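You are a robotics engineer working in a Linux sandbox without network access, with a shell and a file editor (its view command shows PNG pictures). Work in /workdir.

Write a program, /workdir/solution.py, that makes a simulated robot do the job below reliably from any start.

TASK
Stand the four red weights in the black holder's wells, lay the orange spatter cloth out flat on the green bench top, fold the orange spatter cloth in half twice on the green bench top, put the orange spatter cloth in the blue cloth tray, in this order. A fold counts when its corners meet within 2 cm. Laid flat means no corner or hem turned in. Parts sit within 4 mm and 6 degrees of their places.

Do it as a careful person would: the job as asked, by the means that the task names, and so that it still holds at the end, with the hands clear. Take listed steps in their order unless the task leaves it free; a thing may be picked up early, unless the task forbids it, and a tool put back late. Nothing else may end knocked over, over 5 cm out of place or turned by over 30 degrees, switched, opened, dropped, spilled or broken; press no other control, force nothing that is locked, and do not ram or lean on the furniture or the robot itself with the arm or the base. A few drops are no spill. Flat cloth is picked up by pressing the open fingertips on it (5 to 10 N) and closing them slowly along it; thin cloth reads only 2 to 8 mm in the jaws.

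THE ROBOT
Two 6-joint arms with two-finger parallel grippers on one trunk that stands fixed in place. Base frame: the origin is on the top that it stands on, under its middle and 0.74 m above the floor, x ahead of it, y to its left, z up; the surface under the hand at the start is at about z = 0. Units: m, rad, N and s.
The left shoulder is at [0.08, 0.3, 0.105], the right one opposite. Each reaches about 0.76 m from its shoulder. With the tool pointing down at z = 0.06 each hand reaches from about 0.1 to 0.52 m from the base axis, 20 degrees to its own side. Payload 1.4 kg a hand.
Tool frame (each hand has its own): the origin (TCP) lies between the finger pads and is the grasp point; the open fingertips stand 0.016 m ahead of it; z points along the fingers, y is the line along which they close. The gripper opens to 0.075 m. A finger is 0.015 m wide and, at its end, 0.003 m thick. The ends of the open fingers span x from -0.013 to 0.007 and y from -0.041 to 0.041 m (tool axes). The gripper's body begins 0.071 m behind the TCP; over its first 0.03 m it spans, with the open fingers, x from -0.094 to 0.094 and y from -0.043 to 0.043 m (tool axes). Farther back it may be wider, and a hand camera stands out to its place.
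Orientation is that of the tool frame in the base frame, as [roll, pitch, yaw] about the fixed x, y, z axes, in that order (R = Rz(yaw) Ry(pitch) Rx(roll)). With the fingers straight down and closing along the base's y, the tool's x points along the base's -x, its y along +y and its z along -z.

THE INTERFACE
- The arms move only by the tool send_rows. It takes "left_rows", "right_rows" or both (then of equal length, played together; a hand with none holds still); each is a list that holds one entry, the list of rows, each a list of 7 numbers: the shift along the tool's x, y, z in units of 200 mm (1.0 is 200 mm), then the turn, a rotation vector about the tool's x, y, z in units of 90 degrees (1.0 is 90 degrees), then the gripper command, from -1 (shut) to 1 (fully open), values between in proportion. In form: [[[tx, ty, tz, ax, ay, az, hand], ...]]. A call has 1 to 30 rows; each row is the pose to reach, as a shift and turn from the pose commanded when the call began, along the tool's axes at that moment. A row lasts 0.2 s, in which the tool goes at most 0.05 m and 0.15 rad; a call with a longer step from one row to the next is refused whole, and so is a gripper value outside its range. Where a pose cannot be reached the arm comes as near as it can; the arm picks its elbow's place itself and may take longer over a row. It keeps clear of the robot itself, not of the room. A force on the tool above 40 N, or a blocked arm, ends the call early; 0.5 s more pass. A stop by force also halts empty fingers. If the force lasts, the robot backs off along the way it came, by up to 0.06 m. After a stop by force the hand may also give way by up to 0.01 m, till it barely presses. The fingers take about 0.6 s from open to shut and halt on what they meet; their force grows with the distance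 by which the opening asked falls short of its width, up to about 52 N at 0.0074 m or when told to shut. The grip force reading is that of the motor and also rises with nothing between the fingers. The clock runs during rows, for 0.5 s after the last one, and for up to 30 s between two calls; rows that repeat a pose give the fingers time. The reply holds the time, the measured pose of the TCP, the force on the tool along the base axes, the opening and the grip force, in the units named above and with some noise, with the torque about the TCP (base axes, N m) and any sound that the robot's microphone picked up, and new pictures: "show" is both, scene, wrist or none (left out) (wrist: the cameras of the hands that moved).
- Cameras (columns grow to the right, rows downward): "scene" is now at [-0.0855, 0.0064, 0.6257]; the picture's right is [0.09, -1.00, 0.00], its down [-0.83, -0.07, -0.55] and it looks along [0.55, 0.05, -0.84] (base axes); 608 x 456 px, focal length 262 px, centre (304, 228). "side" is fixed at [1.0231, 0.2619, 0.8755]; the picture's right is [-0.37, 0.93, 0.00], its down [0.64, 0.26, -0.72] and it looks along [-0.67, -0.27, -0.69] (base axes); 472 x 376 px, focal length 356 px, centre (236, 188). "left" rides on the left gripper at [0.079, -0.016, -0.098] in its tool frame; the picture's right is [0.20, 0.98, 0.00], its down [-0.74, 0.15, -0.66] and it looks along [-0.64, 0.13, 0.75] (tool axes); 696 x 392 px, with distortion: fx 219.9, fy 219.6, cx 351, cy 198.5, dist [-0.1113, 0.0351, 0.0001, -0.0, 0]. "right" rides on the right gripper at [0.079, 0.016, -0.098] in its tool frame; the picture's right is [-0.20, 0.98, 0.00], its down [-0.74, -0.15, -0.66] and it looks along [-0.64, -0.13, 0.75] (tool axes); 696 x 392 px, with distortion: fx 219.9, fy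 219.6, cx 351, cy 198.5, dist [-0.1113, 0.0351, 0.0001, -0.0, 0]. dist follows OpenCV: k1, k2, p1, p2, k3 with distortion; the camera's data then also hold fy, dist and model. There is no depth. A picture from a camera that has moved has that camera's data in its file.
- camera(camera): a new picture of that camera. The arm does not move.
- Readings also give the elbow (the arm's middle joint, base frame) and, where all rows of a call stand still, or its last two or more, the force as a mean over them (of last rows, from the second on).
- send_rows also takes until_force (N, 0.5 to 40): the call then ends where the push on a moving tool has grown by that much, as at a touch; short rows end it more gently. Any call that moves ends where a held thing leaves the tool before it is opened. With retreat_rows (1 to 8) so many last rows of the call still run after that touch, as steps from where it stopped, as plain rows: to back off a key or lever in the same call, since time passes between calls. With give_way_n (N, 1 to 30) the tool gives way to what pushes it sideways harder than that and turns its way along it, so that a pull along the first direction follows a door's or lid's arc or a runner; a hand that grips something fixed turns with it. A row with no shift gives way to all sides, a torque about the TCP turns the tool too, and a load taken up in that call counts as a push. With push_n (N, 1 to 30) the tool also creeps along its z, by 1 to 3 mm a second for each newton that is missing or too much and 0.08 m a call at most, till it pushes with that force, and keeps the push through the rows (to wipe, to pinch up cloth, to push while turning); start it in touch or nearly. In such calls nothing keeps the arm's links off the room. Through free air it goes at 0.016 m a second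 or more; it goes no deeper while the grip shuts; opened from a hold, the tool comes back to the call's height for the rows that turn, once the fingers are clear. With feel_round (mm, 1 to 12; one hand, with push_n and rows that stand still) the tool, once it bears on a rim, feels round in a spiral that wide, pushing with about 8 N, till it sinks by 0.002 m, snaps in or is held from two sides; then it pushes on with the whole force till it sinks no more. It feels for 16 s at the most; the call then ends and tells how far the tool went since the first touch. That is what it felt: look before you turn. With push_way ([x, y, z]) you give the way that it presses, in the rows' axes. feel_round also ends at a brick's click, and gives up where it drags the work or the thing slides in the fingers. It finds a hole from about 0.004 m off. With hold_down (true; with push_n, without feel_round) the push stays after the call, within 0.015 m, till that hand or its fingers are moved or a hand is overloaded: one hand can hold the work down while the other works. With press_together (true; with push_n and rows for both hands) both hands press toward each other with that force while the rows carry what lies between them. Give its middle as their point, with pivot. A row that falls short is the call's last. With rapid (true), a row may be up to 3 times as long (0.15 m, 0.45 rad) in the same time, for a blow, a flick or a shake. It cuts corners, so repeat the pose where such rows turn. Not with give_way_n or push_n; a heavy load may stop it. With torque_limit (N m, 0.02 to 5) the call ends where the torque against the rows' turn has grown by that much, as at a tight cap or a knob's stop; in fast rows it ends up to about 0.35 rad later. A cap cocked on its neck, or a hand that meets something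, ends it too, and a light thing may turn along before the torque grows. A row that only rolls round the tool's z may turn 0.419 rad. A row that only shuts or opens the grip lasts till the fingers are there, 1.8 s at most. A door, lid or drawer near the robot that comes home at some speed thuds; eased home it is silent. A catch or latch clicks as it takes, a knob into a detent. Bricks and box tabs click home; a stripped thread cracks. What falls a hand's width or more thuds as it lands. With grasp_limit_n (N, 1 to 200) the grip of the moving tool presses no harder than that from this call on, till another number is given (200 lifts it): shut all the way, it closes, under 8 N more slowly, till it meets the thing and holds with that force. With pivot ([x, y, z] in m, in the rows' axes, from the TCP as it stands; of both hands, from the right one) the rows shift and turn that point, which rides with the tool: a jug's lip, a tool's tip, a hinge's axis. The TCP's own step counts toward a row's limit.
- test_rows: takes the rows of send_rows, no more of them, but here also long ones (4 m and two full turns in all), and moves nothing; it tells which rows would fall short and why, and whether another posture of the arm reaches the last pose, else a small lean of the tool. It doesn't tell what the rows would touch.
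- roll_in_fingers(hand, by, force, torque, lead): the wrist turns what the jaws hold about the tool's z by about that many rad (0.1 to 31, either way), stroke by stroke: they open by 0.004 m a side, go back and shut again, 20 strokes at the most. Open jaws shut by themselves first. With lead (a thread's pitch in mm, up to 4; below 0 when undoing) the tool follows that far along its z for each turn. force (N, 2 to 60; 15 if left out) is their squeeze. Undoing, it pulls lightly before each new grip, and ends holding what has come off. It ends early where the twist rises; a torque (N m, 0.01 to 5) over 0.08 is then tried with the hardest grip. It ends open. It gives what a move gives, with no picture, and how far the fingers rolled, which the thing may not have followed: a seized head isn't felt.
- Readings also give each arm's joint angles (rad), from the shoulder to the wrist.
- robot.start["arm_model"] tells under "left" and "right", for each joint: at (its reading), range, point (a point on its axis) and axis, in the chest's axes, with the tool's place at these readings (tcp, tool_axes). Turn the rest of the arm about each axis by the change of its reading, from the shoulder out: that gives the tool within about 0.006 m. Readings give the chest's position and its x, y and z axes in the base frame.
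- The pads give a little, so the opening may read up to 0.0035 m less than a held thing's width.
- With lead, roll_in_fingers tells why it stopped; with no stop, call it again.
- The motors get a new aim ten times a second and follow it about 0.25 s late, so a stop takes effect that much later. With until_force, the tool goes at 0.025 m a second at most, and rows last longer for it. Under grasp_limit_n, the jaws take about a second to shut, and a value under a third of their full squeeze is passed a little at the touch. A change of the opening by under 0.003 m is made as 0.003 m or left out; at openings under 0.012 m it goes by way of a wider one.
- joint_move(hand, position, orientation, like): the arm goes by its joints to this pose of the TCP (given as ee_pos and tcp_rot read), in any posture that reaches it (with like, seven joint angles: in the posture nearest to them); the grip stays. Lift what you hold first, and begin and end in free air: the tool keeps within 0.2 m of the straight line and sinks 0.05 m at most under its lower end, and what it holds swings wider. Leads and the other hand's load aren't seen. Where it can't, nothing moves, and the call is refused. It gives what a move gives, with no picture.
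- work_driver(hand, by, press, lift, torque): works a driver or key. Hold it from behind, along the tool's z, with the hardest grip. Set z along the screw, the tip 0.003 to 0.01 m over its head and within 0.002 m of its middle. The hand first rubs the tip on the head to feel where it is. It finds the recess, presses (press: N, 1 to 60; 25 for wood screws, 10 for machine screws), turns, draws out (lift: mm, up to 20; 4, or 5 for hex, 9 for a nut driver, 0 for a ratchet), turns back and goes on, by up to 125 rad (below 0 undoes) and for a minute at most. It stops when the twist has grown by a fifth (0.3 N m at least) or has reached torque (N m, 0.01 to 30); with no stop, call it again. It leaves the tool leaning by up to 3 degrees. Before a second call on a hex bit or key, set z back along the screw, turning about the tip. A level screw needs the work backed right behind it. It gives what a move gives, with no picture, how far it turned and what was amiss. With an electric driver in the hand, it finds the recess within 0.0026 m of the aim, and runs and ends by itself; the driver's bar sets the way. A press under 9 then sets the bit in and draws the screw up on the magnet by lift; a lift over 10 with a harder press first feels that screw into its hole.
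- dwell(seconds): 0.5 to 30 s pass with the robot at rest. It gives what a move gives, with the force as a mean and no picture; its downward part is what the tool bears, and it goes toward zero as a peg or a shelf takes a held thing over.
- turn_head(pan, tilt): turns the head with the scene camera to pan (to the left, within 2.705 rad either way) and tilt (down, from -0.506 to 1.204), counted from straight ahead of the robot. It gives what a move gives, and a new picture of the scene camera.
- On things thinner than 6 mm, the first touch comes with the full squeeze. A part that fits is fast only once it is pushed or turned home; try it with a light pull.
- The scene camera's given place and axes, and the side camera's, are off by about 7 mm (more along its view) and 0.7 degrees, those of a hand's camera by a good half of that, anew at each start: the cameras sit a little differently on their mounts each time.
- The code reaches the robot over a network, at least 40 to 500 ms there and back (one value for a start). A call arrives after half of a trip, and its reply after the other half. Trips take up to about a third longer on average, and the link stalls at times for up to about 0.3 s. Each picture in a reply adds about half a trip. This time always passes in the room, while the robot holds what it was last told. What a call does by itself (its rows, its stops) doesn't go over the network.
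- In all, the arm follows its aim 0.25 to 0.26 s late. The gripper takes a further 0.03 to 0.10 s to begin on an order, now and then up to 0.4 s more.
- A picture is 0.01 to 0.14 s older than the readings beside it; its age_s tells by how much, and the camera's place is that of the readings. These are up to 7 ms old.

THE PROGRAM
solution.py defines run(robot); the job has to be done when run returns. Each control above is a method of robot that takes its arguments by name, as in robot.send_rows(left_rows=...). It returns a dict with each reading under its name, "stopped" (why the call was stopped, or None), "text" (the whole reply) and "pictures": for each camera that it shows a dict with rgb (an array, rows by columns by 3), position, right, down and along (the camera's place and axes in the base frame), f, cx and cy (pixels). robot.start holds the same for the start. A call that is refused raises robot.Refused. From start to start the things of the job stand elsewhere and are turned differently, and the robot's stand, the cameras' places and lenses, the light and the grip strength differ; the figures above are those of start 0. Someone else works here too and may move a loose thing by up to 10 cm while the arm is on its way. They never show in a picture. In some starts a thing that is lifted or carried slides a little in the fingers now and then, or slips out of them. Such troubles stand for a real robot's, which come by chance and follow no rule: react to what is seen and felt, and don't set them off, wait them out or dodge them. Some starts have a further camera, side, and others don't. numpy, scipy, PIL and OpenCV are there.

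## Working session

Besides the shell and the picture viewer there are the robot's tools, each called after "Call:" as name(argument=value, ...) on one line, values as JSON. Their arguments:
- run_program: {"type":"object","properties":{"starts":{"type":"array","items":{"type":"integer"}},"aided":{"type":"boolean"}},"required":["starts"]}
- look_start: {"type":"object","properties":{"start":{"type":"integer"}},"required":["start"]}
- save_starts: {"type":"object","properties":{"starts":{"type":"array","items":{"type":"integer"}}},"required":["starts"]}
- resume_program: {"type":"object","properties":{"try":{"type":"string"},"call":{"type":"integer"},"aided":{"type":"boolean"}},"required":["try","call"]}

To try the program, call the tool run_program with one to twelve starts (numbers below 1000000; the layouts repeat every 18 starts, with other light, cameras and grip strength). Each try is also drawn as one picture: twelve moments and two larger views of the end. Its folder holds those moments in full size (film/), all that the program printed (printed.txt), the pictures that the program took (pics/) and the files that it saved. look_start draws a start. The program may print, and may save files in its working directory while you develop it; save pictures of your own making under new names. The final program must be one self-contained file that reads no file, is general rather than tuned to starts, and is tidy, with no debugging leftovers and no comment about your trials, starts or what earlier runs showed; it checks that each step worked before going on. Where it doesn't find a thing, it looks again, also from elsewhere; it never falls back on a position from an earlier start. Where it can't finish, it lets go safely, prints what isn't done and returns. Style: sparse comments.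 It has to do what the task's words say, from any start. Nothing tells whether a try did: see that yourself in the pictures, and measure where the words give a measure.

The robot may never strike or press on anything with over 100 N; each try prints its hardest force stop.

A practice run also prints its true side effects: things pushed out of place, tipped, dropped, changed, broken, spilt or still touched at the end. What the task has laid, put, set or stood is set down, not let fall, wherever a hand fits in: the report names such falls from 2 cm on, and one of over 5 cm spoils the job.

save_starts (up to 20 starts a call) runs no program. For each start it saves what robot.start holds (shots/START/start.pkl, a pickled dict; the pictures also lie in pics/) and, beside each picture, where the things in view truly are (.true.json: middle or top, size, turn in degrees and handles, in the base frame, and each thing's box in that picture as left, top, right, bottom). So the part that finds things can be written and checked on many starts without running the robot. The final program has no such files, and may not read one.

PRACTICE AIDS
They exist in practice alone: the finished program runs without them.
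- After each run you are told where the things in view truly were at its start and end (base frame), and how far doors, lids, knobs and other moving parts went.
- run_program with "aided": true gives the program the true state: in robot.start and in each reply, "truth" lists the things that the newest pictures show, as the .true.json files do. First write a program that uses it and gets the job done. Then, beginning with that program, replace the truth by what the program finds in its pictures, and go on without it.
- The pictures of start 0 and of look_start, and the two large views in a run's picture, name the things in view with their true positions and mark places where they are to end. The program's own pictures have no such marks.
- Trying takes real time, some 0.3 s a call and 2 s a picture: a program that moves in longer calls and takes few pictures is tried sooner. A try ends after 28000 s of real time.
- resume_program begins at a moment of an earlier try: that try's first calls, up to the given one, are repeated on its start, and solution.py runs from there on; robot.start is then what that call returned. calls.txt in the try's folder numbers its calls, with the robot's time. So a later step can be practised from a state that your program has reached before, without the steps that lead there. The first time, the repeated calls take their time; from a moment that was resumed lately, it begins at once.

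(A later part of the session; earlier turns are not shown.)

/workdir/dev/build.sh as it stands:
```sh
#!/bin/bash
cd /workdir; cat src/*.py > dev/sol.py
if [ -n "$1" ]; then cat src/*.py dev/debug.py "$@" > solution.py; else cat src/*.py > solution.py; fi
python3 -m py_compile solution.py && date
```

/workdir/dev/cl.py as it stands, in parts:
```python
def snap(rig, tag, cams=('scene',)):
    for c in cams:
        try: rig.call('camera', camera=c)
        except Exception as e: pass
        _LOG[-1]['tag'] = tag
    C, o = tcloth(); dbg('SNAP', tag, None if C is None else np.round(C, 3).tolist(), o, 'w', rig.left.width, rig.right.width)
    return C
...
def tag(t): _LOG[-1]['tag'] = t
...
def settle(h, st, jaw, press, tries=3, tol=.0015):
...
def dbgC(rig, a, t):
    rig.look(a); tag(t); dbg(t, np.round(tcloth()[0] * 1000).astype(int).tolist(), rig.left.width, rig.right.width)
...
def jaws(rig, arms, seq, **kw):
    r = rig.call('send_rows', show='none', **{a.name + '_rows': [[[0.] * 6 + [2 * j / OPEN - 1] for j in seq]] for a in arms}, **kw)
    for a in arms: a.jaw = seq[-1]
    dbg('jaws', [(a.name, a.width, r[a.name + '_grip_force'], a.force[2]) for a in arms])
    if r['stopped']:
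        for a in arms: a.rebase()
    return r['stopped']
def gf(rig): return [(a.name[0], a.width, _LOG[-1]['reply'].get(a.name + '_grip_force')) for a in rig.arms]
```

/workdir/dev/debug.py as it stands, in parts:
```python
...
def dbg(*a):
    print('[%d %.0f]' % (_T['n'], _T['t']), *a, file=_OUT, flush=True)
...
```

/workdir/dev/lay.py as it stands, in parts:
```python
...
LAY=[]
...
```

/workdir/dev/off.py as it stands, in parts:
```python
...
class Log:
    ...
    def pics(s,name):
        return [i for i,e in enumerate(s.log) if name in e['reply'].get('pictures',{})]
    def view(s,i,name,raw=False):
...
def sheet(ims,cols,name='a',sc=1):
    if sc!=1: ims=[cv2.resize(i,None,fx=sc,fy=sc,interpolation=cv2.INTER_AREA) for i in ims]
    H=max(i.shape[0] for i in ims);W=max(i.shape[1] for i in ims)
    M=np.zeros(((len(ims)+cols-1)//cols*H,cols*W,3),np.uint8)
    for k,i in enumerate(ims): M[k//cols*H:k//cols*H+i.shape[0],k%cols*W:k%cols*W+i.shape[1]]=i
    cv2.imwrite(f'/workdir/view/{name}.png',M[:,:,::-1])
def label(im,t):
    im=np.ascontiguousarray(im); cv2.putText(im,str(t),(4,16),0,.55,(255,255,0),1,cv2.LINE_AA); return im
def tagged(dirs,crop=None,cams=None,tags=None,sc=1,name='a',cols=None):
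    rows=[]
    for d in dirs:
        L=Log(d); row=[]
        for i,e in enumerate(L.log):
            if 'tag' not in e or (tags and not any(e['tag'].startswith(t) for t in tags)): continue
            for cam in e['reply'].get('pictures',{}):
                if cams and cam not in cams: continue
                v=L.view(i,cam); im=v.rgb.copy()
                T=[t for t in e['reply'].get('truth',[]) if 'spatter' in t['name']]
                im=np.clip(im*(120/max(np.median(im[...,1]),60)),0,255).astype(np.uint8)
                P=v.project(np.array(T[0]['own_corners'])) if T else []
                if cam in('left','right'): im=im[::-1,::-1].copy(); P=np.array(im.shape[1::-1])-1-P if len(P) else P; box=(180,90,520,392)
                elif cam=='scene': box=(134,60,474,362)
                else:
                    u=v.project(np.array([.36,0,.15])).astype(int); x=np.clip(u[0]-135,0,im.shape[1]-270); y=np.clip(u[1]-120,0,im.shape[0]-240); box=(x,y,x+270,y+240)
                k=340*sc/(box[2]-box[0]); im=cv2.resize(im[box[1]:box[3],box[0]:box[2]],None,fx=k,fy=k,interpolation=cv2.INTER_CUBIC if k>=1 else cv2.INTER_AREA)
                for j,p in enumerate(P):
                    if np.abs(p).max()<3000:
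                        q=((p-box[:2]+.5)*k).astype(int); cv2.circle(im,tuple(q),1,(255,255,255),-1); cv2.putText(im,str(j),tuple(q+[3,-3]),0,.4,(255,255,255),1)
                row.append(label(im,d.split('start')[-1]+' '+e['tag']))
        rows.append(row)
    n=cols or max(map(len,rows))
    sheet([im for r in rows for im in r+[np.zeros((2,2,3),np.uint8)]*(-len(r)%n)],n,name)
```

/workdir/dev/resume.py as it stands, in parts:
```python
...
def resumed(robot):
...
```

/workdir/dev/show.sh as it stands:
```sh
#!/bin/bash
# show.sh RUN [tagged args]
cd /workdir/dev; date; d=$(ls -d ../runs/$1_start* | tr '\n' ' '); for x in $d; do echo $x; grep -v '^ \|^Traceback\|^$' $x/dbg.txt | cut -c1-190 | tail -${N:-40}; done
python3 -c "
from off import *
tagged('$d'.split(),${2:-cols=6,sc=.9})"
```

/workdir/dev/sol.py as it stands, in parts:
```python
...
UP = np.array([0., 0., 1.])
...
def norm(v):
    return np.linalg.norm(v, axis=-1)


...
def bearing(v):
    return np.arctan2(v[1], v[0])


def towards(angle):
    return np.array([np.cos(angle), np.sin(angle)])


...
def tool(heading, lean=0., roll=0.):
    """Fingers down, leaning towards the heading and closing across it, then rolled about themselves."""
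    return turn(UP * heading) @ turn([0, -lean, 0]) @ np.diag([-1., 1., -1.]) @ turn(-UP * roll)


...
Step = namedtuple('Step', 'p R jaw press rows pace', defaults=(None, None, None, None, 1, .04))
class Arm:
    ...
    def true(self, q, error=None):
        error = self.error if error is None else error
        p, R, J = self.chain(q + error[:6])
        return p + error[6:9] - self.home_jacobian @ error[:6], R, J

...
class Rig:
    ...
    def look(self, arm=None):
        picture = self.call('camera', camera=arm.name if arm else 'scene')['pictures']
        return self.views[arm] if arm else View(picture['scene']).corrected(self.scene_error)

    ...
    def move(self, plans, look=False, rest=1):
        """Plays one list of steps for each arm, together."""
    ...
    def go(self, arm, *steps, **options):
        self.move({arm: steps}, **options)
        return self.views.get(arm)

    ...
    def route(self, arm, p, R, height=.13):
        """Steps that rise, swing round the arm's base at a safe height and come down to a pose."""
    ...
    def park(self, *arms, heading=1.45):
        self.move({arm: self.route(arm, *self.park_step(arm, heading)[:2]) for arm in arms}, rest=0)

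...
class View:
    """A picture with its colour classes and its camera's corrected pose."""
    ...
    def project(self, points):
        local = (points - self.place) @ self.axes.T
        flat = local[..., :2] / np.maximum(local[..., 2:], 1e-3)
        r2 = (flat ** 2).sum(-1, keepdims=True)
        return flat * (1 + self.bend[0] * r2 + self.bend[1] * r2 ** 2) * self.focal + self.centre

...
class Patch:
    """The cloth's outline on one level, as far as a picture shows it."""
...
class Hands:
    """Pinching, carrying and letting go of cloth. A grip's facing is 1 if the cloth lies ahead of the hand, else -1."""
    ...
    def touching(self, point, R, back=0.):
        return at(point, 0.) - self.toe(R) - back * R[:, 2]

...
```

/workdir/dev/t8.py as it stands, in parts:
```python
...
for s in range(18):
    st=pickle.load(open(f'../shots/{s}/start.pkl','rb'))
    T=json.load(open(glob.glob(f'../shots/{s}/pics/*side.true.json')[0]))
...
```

View /workdir/view/a.png

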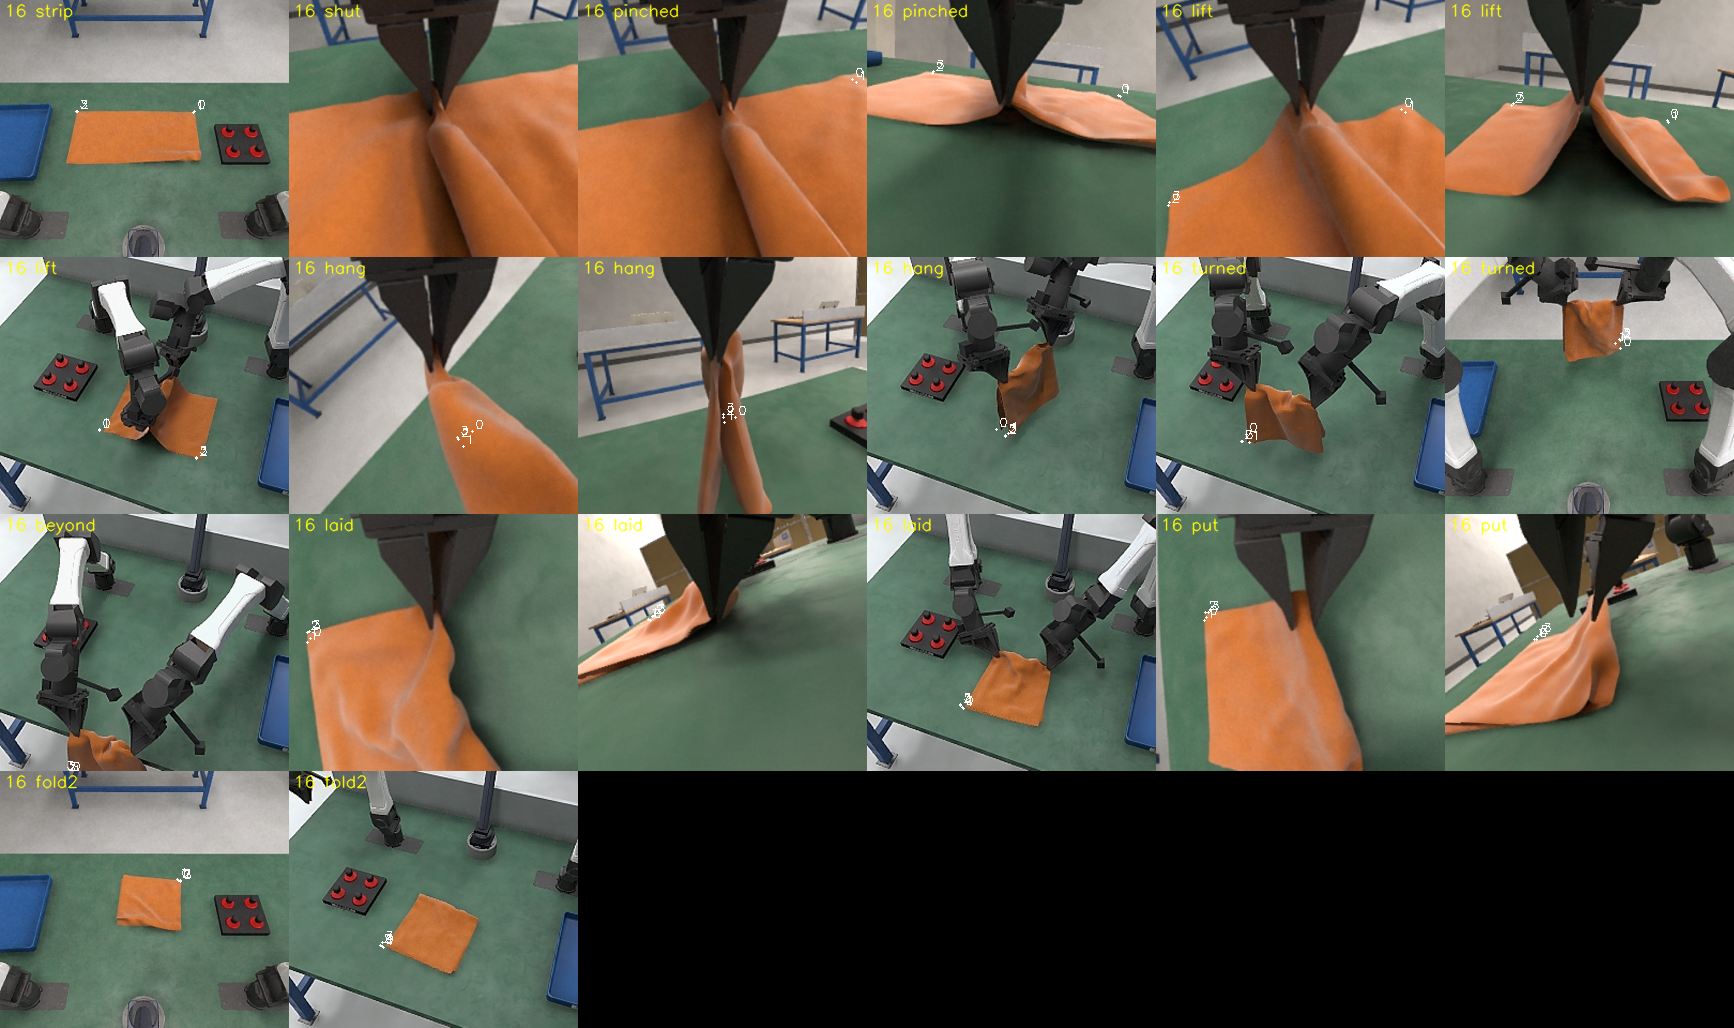

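```bash
cd /workdir/dev; python3 lay.py; python3 -c "
from lay import *
for s,l in enumerate(LAY): print(s,np.round(l['tray'][:2],3),round(np.degrees(l['tray'][2])%90),np.round(l['holder'][:2],3))"; python3 -c "
import cv2;i=cv2.imread('/workdir/view/a.png');cv2.imwrite('/workdir/view/a.png',cv2.resize(i,None,fx=.75,fy=.75,interpolation=cv2.INTER_AREA))"
```

```text
0 [0.287 0.364] 1 [ 0.31 -0.36]
1 [0.263 0.353] 1 [ 0.31 -0.31]
2 [0.286 0.501] 5 [ 0.31 -0.31]
3 [0.323 0.399] 11 [ 0.26 -0.36]
4 [0.325 0.366] 29 [ 0.31 -0.36]
5 [0.339 0.357] 70 [ 0.31 -0.41]
6 [0.274 0.555] 15 [ 0.31 -0.11]
7 [0.32  0.396] 83 [ 0.31 -0.31]
8 [0.377 0.435] 60 [ 0.31 -0.31]
9 [0.351 0.439] 0 [ 0.31 -0.31]
10 [0.293 0.488] 77 [ 0.31 -0.31]
11 [0.357 0.269] 3 [ 0.26 -0.36]
12 [0.334 0.397] 25 [ 0.31 -0.31]
13 [0.295 0.495] 19 [ 0.31 -0.31]
14 [0.33  0.337] 67 [ 0.31 -0.41]
15 [0.36  0.459] 76 [ 0.31 -0.31]
16 [0.318 0.458] 2 [ 0.31 -0.31]
17 [0.389 0.381] 62 [ 0.31 -0.31]
```

View /workdir/view/a.png

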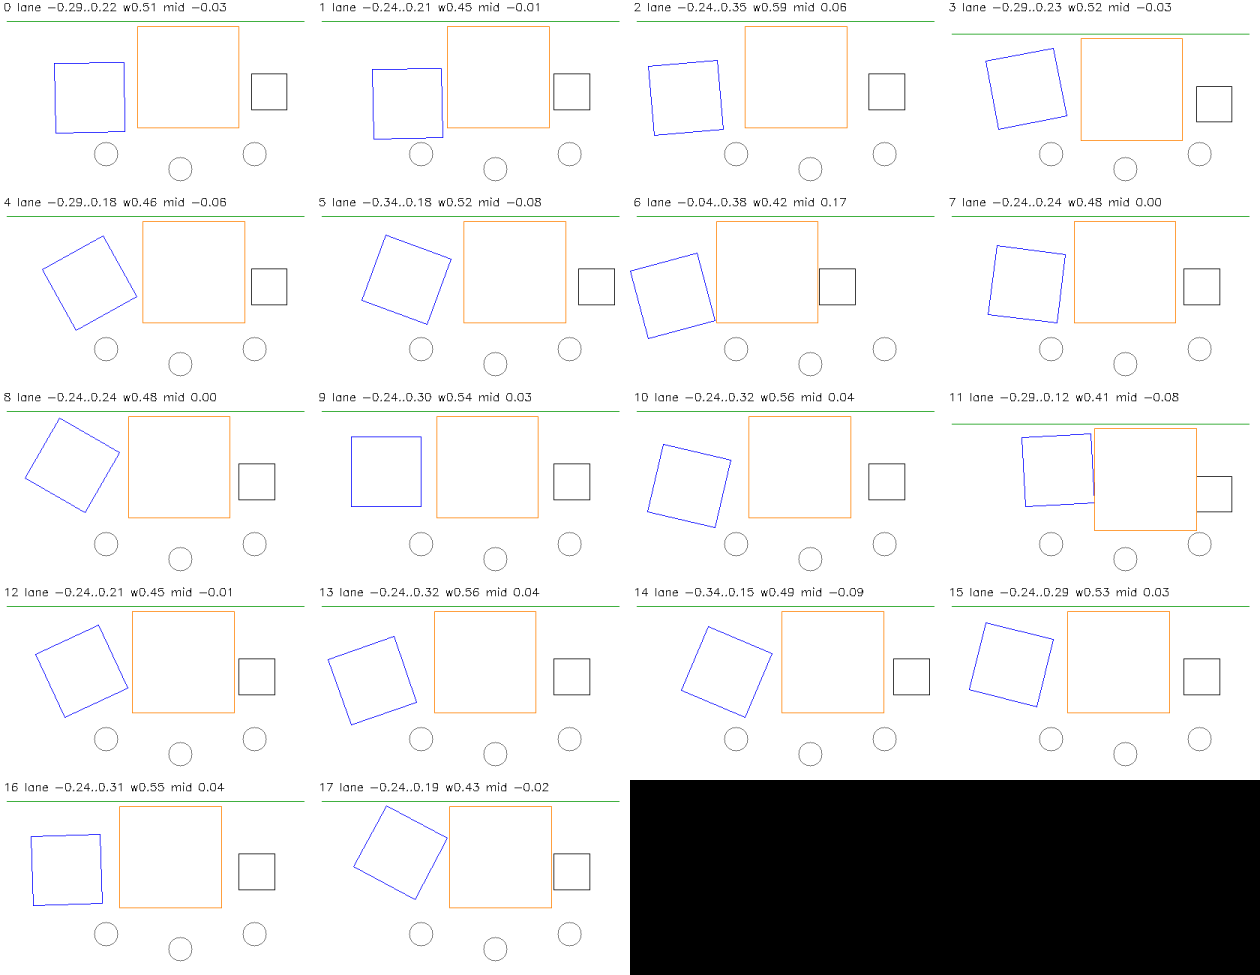

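```bash
cd /workdir; cat > dev/e_c12.py <<'E'
@guarded
def run(robot):
    rig, b = resumed(robot); h = Hands(rig); A, B = rig.arms
    C = snap(rig, 'packet'); P = Patch(rig.look(), .004)
    c, size, ang = cv2.minAreaRect(P.rim.astype(np.float32)); c = np.array(c); dbg(c, size, ang)
    ax = lambda yaw: towards(np.pi / 2 + (yaw + np.pi / 4) % (np.pi / 2) - np.pi / 4)
    u, w = ax(np.radians(ang)), ax(b.tray[2]); g = c + u * (((P.rim - c) @ u).max() - .047); J = .074
    axes = lambda d: tool(bearing(d) - np.pi / 2, 0.)
    R = axes(u); st = {A: (g, R)}
    rig.go(A, *rig.route(A, h.touching(g, R) + .04 * UP, R), Step(jaw=J), look=True); tag('hover')
    st = settle(h, st, J, 10., tries=1)
    if jaws(rig, st, [0., 0., 0.], grasp_limit_n=50):
        rig.move({a: [Step(h.touching(p, R), R, 0., 10.), Step(rows=3)] for a, (p, R) in st.items()}, rest=0)
    dbgC(rig, A, 'shut')
    jaws(rig, st, [0., 0.], grasp_limit_n=200); jaws(rig, st, [0., 0.], grasp_limit_n=45)
    entry, goal = b.tray[:2] - .2 * w, b.tray[:2] + .065 * w; S = lambda p, z, d, **k: Step(h.touching(p, axes(d)) + z * UP, axes(d), press=0., **k)
    rig.go(A, Step(press=0.), S(g + .02 * u, .03, u, pace=.01), S(entry, .055, w, pace=.02), look=True); tag('entry'); dbg(gf(rig)); snap(rig, 'entry', ('side', 'scene'))
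    rig.go(A, S(entry + .13 * w, .055, w, pace=.02)); snap(rig, 'over', ('side',))
    rig.go(A, S(goal - .03 * w, .04, w, pace=.02), S(goal, .012, w, pace=.01), look=True); tag('in'); snap(rig, 'in', ('side',))
    rig.go(A, S(goal, .004, w, pace=.008), Step(press=7., rows=2))
    jaws(rig, st, [.02, .035, .05, J], grasp_limit_n=200); dbgC(rig, A, 'opened')
    rig.go(A, Step(press=0.), S(goal, .06, w, pace=.015), look=True); tag('up')
    rig.park(A); C = snap(rig, 'tray', ('scene', 'side')); dbg(norm(C[:, None, :2] - C[None, :, :2]).max())
E
python3 dev/resume.py 029_start16 206 dev/cl.py dev/e_c12.py
```

```text
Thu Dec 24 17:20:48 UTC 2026
```

Call:
resume_program(try="029_start16", call=206, aided=true)

```text
start 16: the program ran to its end; ended at 517 s after 23 calls; force stops 0; side effects: none; picture: runs/030_start16/film.png
truly, at the start (base frame, m): red cloth weight middle [0.436, -0.221, 0.023], turned 67.0 degrees; red cloth weight middle [0.447, -0.362, 0.023], turned 47.0 degrees; red cloth weight middle [0.516, -0.195, 0.023], turned -90.0 degrees; red cloth weight middle [0.505, -0.441, 0.023], turned 49.0 degrees; orange spatter cloth middle [0.265, 0.1, 0.022], its own corners [[0.245, -0.031, 0.001], [0.344, 0.072, 0.002], [0.155, 0.233, 0.001], [0.251, -0.006, 0.033]], 19% lying open; green bench top top [0.235, 0.05, 0.0], turned 90.0 degrees; cloth tray top [0.318, 0.458, 0.004], turned 92.0 degrees; blue cloth tray middle [0.318, 0.458, 0.015], turned 92.0 degrees
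truly, at the end (base frame, m): red cloth weight middle [0.272, -0.274, 0.028], turned 73.0 degrees; red cloth weight middle [0.273, -0.346, 0.028], turned 44.0 degrees; red cloth weight middle [0.346, -0.273, 0.028], turned -97.0 degrees; red cloth weight middle [0.345, -0.347, 0.028], turned 57.0 degrees; orange spatter cloth middle [0.323, 0.463, 0.013], its own corners [[0.407, 0.353, 0.005], [0.413, 0.367, 0.01], [0.409, 0.36, 0.01], [0.402, 0.362, 0.011]], 22% lying open; green bench top top [0.235, 0.05, 0.0], turned 90.0 degrees; cloth tray top [0.318, 0.458, 0.004], turned 92.0 degrees; blue cloth tray middle [0.318, 0.458, 0.015], turned 92.0 degrees
```

```bash
cd /workdir; N=60 dev/show.sh 030 "cols=5,sc=.9"
```

```text
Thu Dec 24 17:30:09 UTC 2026
../runs/030_start16
[208 0] SNAP packet [[0.458, -0.127, 0.001], [0.46, -0.122, 0.004], [0.456, -0.133, 0.005], [0.448, -0.133, 0.005]] 0.25 w 0.0749 0.0749
[209 0] [ 0.3641 -0.0208] (0.21419429779052734, 0.20693469047546387) 83.41804504394531
[211 493] touch left [ 6.2458 -0.6253] z 0.007533286927951646 roll 0.04371456693615513
[212 495] jaws [('left', 0.0063, 35.4, np.float64(18.02))]
[213 495] shut [[448, -113, 1], [451, -108, 5], [445, -118, 5], [437, -117, 7]] 0.0063 0.014
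[214 496] jaws [('left', 0.0063, 35.4, np.float64(17.73))]
[215 497] jaws [('left', 0.0056, 49.8, np.float64(17.36))]
[216 501] [('l', 0.0056, 48.4), ('r', 0.014, 0.0)]
[218 501] SNAP entry [[0.42, 0.133, 0.001], [0.422, 0.138, 0.005], [0.417, 0.128, 0.006], [0.408, 0.129, 0.007]] 0.17 w 0.0056 0.014
[220 504] SNAP over [[0.411, 0.253, 0.001], [0.415, 0.262, 0.004], [0.409, 0.254, 0.003], [0.402, 0.255, 0.004]] 0.17 w 0.0056 0.014
[222 507] SNAP in [[0.401, 0.365, 0.005], [0.408, 0.378, 0.01], [0.404, 0.372, 0.01], [0.397, 0.375, 0.011]] 0.19 w 0.0056 0.014
[224 511] jaws [('left', 0.0742, 0.0, np.float64(15.01))]
[225 511] opened [[407, 354, 5], [413, 367, 10], [409, 360, 10], [402, 363, 11]] 0.0742 0.014
[229 517] SNAP tray [[0.407, 0.353, 0.005], [0.413, 0.367, 0.01], [0.409, 0.36, 0.01], [0.402, 0.362, 0.011]] 0.22 w 0.0745 0.014
[229 517] 0.01523154621172783
[229 517] real 210
```

View /workdir/view/a.png

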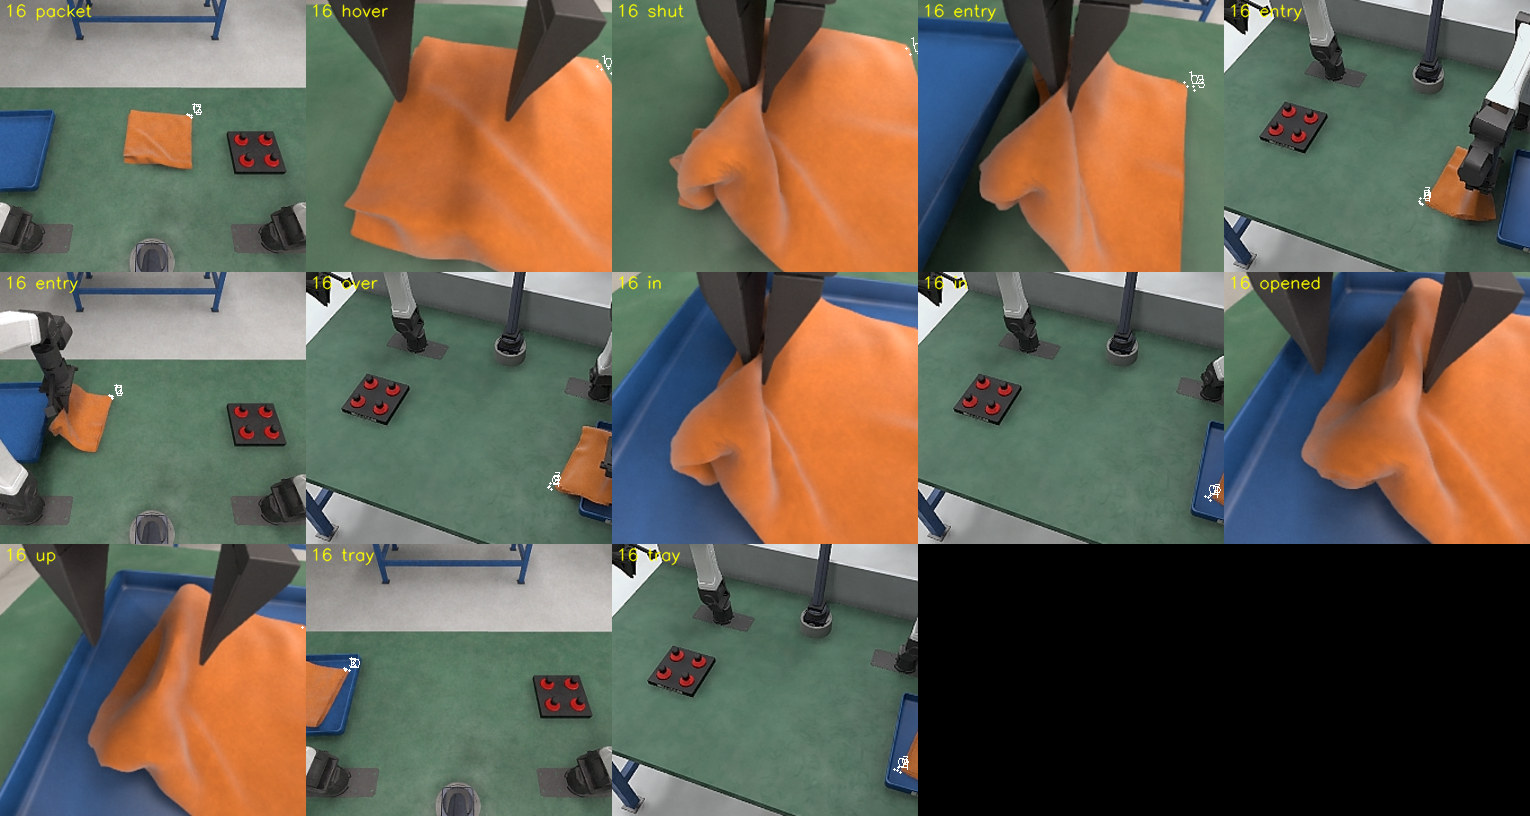

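```bash
cd /workdir/dev; cat > t_heaps.py <<'E'
from off import *
import json
ims=[]
for s in range(18):
    st=pickle.load(open(f'../shots/{s}/start.pkl','rb')); v=View(st['pictures']['scene'])
    T=[t for f in glob.glob(f'../shots/{s}/pics/*scene*.true.json') for t in json.load(open(f))['things'] if 'spatter' in t['name']][0]
    C=np.array(T['own_corners']); u=v.project(np.array(T['centre'])).astype(int)
    x,y=u-[75,65]; im=v.rgb[y:y+130,x:x+150]; im=np.clip(im*(120/max(np.median(v.rgb[...,1]),60)),0,255).astype(np.uint8)
    im=cv2.resize(im,None,fx=1.9,fy=1.9,interpolation=cv2.INTER_CUBIC)
    for j,p in enumerate(v.project(C)):
        q=((p-[x,y]+.5)*1.9).astype(int); cv2.circle(im,tuple(q),2,(255,255,255),-1); cv2.putText(im,str(j),tuple(q+[3,-3]),0,.4,(255,255,255),1)
    ims.append(label(im,'%d (%.2f %.2f)'%(s,*T['centre'][:2])))
sheet(ims,6)
E
python3 t_heaps.py; cat e_c3.py e_c4.py e_c5.py | cut -c1-230
```

```text
def corner_goals(P, Q, centre, depth=.025):
    out = []
    for c in (P, Q):
        d = unit(centre - c); out.append((c + depth * d, d))
    return out
@guarded
def run(robot):
    rig, b = resumed(robot); h = Hands(rig); A, B = rig.arms; mid = lane(b); dbg('mid', mid)
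    for a in rig.arms: rig.anchor(a, *a.goal)
    C = snap(rig, 'start'); Q = sides(C); l, r = Q[1], Q[2]; e = unit(r - l); n = -across(e)
    gl, gr = corner_goals(l, r, (l + r) / 2 + n * norm(l - r) / 2)
    grab2(h, {A: gl, B: gr}, slack=.45, facings=(-1,))
    span = norm(gl[0] - gr[0]) - .005
    def both(x, z, n=4, body=-.7): return {a: blend(h, a, np.array([x, mid + a.side * span / 2, z]), -a.side * (np.pi / 2 - body), n) for a in rig.arms}
    h.carry(both(.42, .25)); h.carry(both(.3, .44), rest=3)
    snap(rig, 'hang', ('scene', 'side'))
    h.carry(both(.33, .38, 2)); h.carry(both(.62, .07, 6), pace=.03); h.carry(both(.67, .04, 2), pace=.02)
    snap(rig, 'laid', ('scene', 'side'))
    rig.move({a: [Step(jaw=.05, rows=4), Step(a.goal[0] + [-.02, 0, .06])] for a in rig.arms})
    rig.park(*rig.arms)
    C = snap(rig, 'over', ('scene', 'side')); Q = sides(C); l, r = Q[0], Q[3]; e = unit(r - l); n = across(e)
    dbg('sides', norm(C - np.roll(C, 1, 0)))
    gl, gr = corner_goals(l, r, (l + r) / 2 + n * norm(l - r) / 2)
    grab2(h, {A: gl, B: gr}, slack=.45, facings=(1,))
    span = norm(gl[0] - gr[0])
    h.carry(both(.2, .03, body=.5), pace=.02)
    put(h, {a: (np.array([.185, mid + a.side * span / 2]), towards(-a.side * np.pi / 4)) for a in rig.arms})
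    rig.park(*rig.arms)
    C = snap(rig, 'flat', ('scene', 'side')); dbg('sides', norm(C - np.roll(C, 1, 0)))
@guarded
def run(robot):
    rig, b = resumed(robot); h = Hands(rig); A, B = rig.arms; mid = lane(b); dbg('mid', mid)
    C = snap(rig, 'over'); Q = sides(C); l, r = Q[0], Q[3]; e = unit(r - l); n = across(e); m = (l + r) / 2
    h.slide({a: (m + .03 * n - a.side * .12 * e, np.array([.165 + .03, mid + a.side * .12])) for a in rig.arms})
    rig.park(*rig.arms)
    C = snap(rig, 'flat', ('scene', 'side')); dbg('sides', norm(C - np.roll(C, 1, 0)))
    Q = sides(C); l, r = (Q[0] + Q[1]) / 2, (Q[2] + Q[3]) / 2; e = unit(r - l)
    grab2(h, {A: (l + .016 * e, e), B: (r - .016 * e, -e)}, slack=0., jaw=.035, facings=(1,))
    span = norm(r - l) - .032
    def both(x, z, n=4): return {a: blend(h, a, np.array([x, mid + a.side * span / 2, z]), -a.side * np.pi / 2, n) for a in rig.arms}
    h.carry(both(.42, .24), pace=.03); h.carry(both(.47, .24, 2), rest=2)
    snap(rig, 'doubled', ('side',))
    h.carry(both(.23, .04), pace=.025)
    snap(rig, 'laid', ('scene', 'left', 'right'))
    put(h, {a: (np.array([.215, mid + a.side * span / 2]), towards(-a.side * np.pi / 2)) for a in rig.arms}, press=0., jaw=.02)
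    rig.park(*rig.arms); C = snap(rig, 'fold1', ('scene', 'side')); dbg(mism(C))
@guarded
def run(robot):
    rig, b = resumed(robot); h = Hands(rig); A, B = rig.arms; mid = lane(b); dbg('mid', mid)
    C = snap(rig, 'flat'); Q = sides(C); D = .022
    pinch_corners(h, {A: (Q[1], unit(Q[3] - Q[1])), B: (Q[2], unit(Q[0] - Q[2]))}, facings=(-1,), depth=D)
    span = .41 - 2 * D * .707 - .012
    def both(x, z, n=4, body=-.7): return {a: blend(h, a, np.array([x, mid + a.side * span / 2, z]), -a.side * (np.pi / 2 - body), n) for a in rig.arms}
    h.carry(both(.46, .25)); h.carry(both(.5, .45), rest=4)
    snap(rig, 'hang', ('side',))
    h.carry(both(.48, .41, 2), rest=0, pace=.025); h.carry(both(.22, .17, 5), pace=.025)
    C = snap(rig, 'half', ('scene',))
    low = C[np.argsort(C[:, 2])[:2], :2]; l, r = low[np.argsort(-low[:, 1])]; e = unit(r - l); n = -across(e)
    tips = {A: l, B: r}; inw = {a: unit(n + a.side * e) for a in rig.arms}
    def to(back, z, k=3): return {a: blend(h, a, at(tips[a] + D * inw[a] + back * n + a.side * .006 * e, z), bearing(inw[a]), k) for a in rig.arms}
    h.carry(to(.19, .21, 2), rest=0, pace=.025); h.carry(to(.06, .09), pace=.02)
    for a in rig.arms:
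        v = rig.look(a); tag('near'); c = see_corner(v, tips[a], inw[a], h.level[a] + .001); dbg('target', a.name, tips[a], c)
        if c: tips[a] = c[0]
    st = {a: (tips[a] + D * inw[a], h.stance(a, tips[a] + D * inw[a], inw[a], (-1,), slack=.3)[1]) for a in rig.arms}
    rig.move({a: [Step(h.touching(p - .004 * n + a.side * .004 * e, R) + .025 * UP, R, pace=.015), Step(h.touching(p + a.side * .004 * e, R) + (h.level[a] + .003) * UP, pace=.006)] for a, (p, R) in st.items()}, look=True, rest=2);
    snap(rig, 'down', ('side',))
    rig.move({A: [Step(press=4., rows=2), Step(jaw=.04, rows=8), Step(press=0.), Step(A.goal[0] + .04 * UP, pace=.015)],
              B: [Step(), Step(jaw=.04, rows=8), Step(press=0.), Step(B.goal[0] + .04 * UP, pace=.015)]}, look=True); tag('put')
    rig.park(*rig.arms); C = snap(rig, 'fold1', ('scene', 'side')); dbg(mism(C))
```

View /workdir/view/a.png

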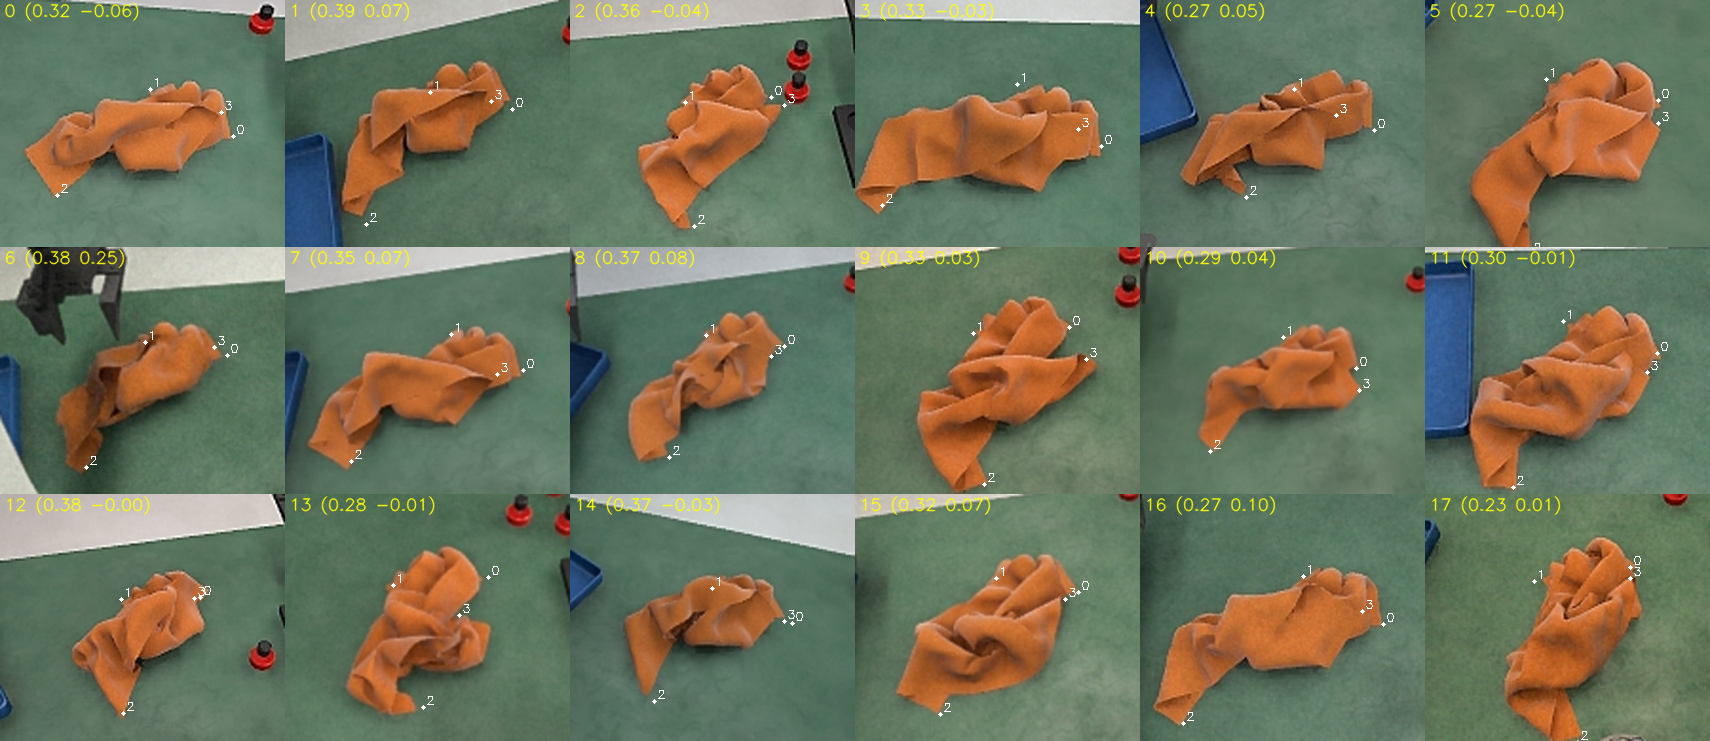

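```bash
cd /workdir/dev; for r in 013 014; do grep -v '^ \|^Traceback\|^$' ../runs/${r}_start16/dbg.txt | cut -c1-170 | head -40; done; cat e_c2.py | cut -c1-200; python3 -c "
from off import *
tagged(['../runs/013_start16','../runs/014_start16'],cols=6,sc=.8)"
```

```text
[131 0] mid 0.03672539213484282
[134 331] SNAP start [[0.536, -0.192, 0.001], [0.224, -0.158, 0.017], [0.214, 0.215, 0.004], [0.519, 0.22, 0.002]] 0.83 w 0.0451 0.0451
[134 331] stance left [0.5021 0.2016] 0.0498609284160803 -1
[134 331] stance right [ 0.5176 -0.1751] 0.10686673154189025 -1
[138 345] pinched [('left', 0.0018), ('right', 0.0021)]
[144 350] SNAP hang [[0.33, -0.17, 0.439], [0.301, -0.164, 0.082], [0.295, 0.241, 0.074], [0.309, 0.237, 0.468]] 0.11 w 0.0018 0.0021
[149 359] SNAP laid [[0.698, -0.169, 0.023], [0.339, -0.171, 0.005], [0.318, 0.237, 0.003], [0.69, 0.232, 0.043]] 0.87 w 0.0018 0.0021
[153 368] SNAP over [[0.605, -0.154, -0.154], [0.345, -0.173, 0.005], [0.325, 0.238, 0.003], [0.611, 0.254, -0.133]] 0.66 w 0.0497 0.05
[153 368] sides [0.4086 0.3054 0.4115 0.3171]
[153 368] stance left [0.3435 0.2212] 0.010652741245489317 1
[153 368] stance right [ 0.3618 -0.1545] 0.007315416341687531 1
[157 385] pinched [('left', 0.0028), ('right', 0.0024)]
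[160 389] REACH left  row 12 (row 12: the arm would meet the robot's body; short by 0.003 m and 0.105 rad)
[160 389] Traceback (most recent call last):
<run_path>.Stopped: left hand out of reach, approached as far as the arm can
[160 389] real 190
[154 0] mid 0.03672539213484282
[155 0] SNAP over [[0.605, -0.154, -0.154], [0.345, -0.173, 0.005], [0.325, 0.238, 0.003], [0.611, 0.254, -0.133]] 0.66 w 0.0749 0.0749
[157 379] REACH right row 15 (row 15: the arm would meet the other arm; short by 0.004 m and 0.0 rad)
[157 379] Traceback (most recent call last):
<run_path>.Stopped: right hand out of reach, approached as far as the arm can
[157 379] real 21
@guarded
def run(robot):
    rig = Rig(robot); b = Bench(rig); b.calibrate(); Weights(rig, b).stand_all()
    h = Hands(rig); A, B = rig.arms
    C, mid = flatten_truth(rig, b, h)
    dbg('sides', norm(C - np.roll(C, 1, 0)))
    Q = sides(C); l, r = (Q[0] + Q[1]) / 2, (Q[2] + Q[3]) / 2; e = unit(r - l)
    grab2(h, {A: (l + .016 * e, e), B: (r - .016 * e, -e)}, slack=0., jaw=.03, facings=(1,))
    span = norm(r - l) - .032
    def both(x, z, n=4): return {a: blend(h, a, np.array([x, mid + a.side * span / 2, z]), -a.side * np.pi / 2, n) for a in rig.arms}
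    h.carry(both(.44, .24), pace=.03); h.carry(both(.5, .23, 2), rest=2)
    snap(rig, 'doubled', ('side',))
    h.carry(both(.25, .04), pace=.025)
    put(h, {a: (np.array([.24, mid + a.side * span / 2]), towards(-a.side * np.pi / 2)) for a in rig.arms}, press=0., jaw=.03)
    rig.park(*rig.arms); snap(rig, 'fold1')
```

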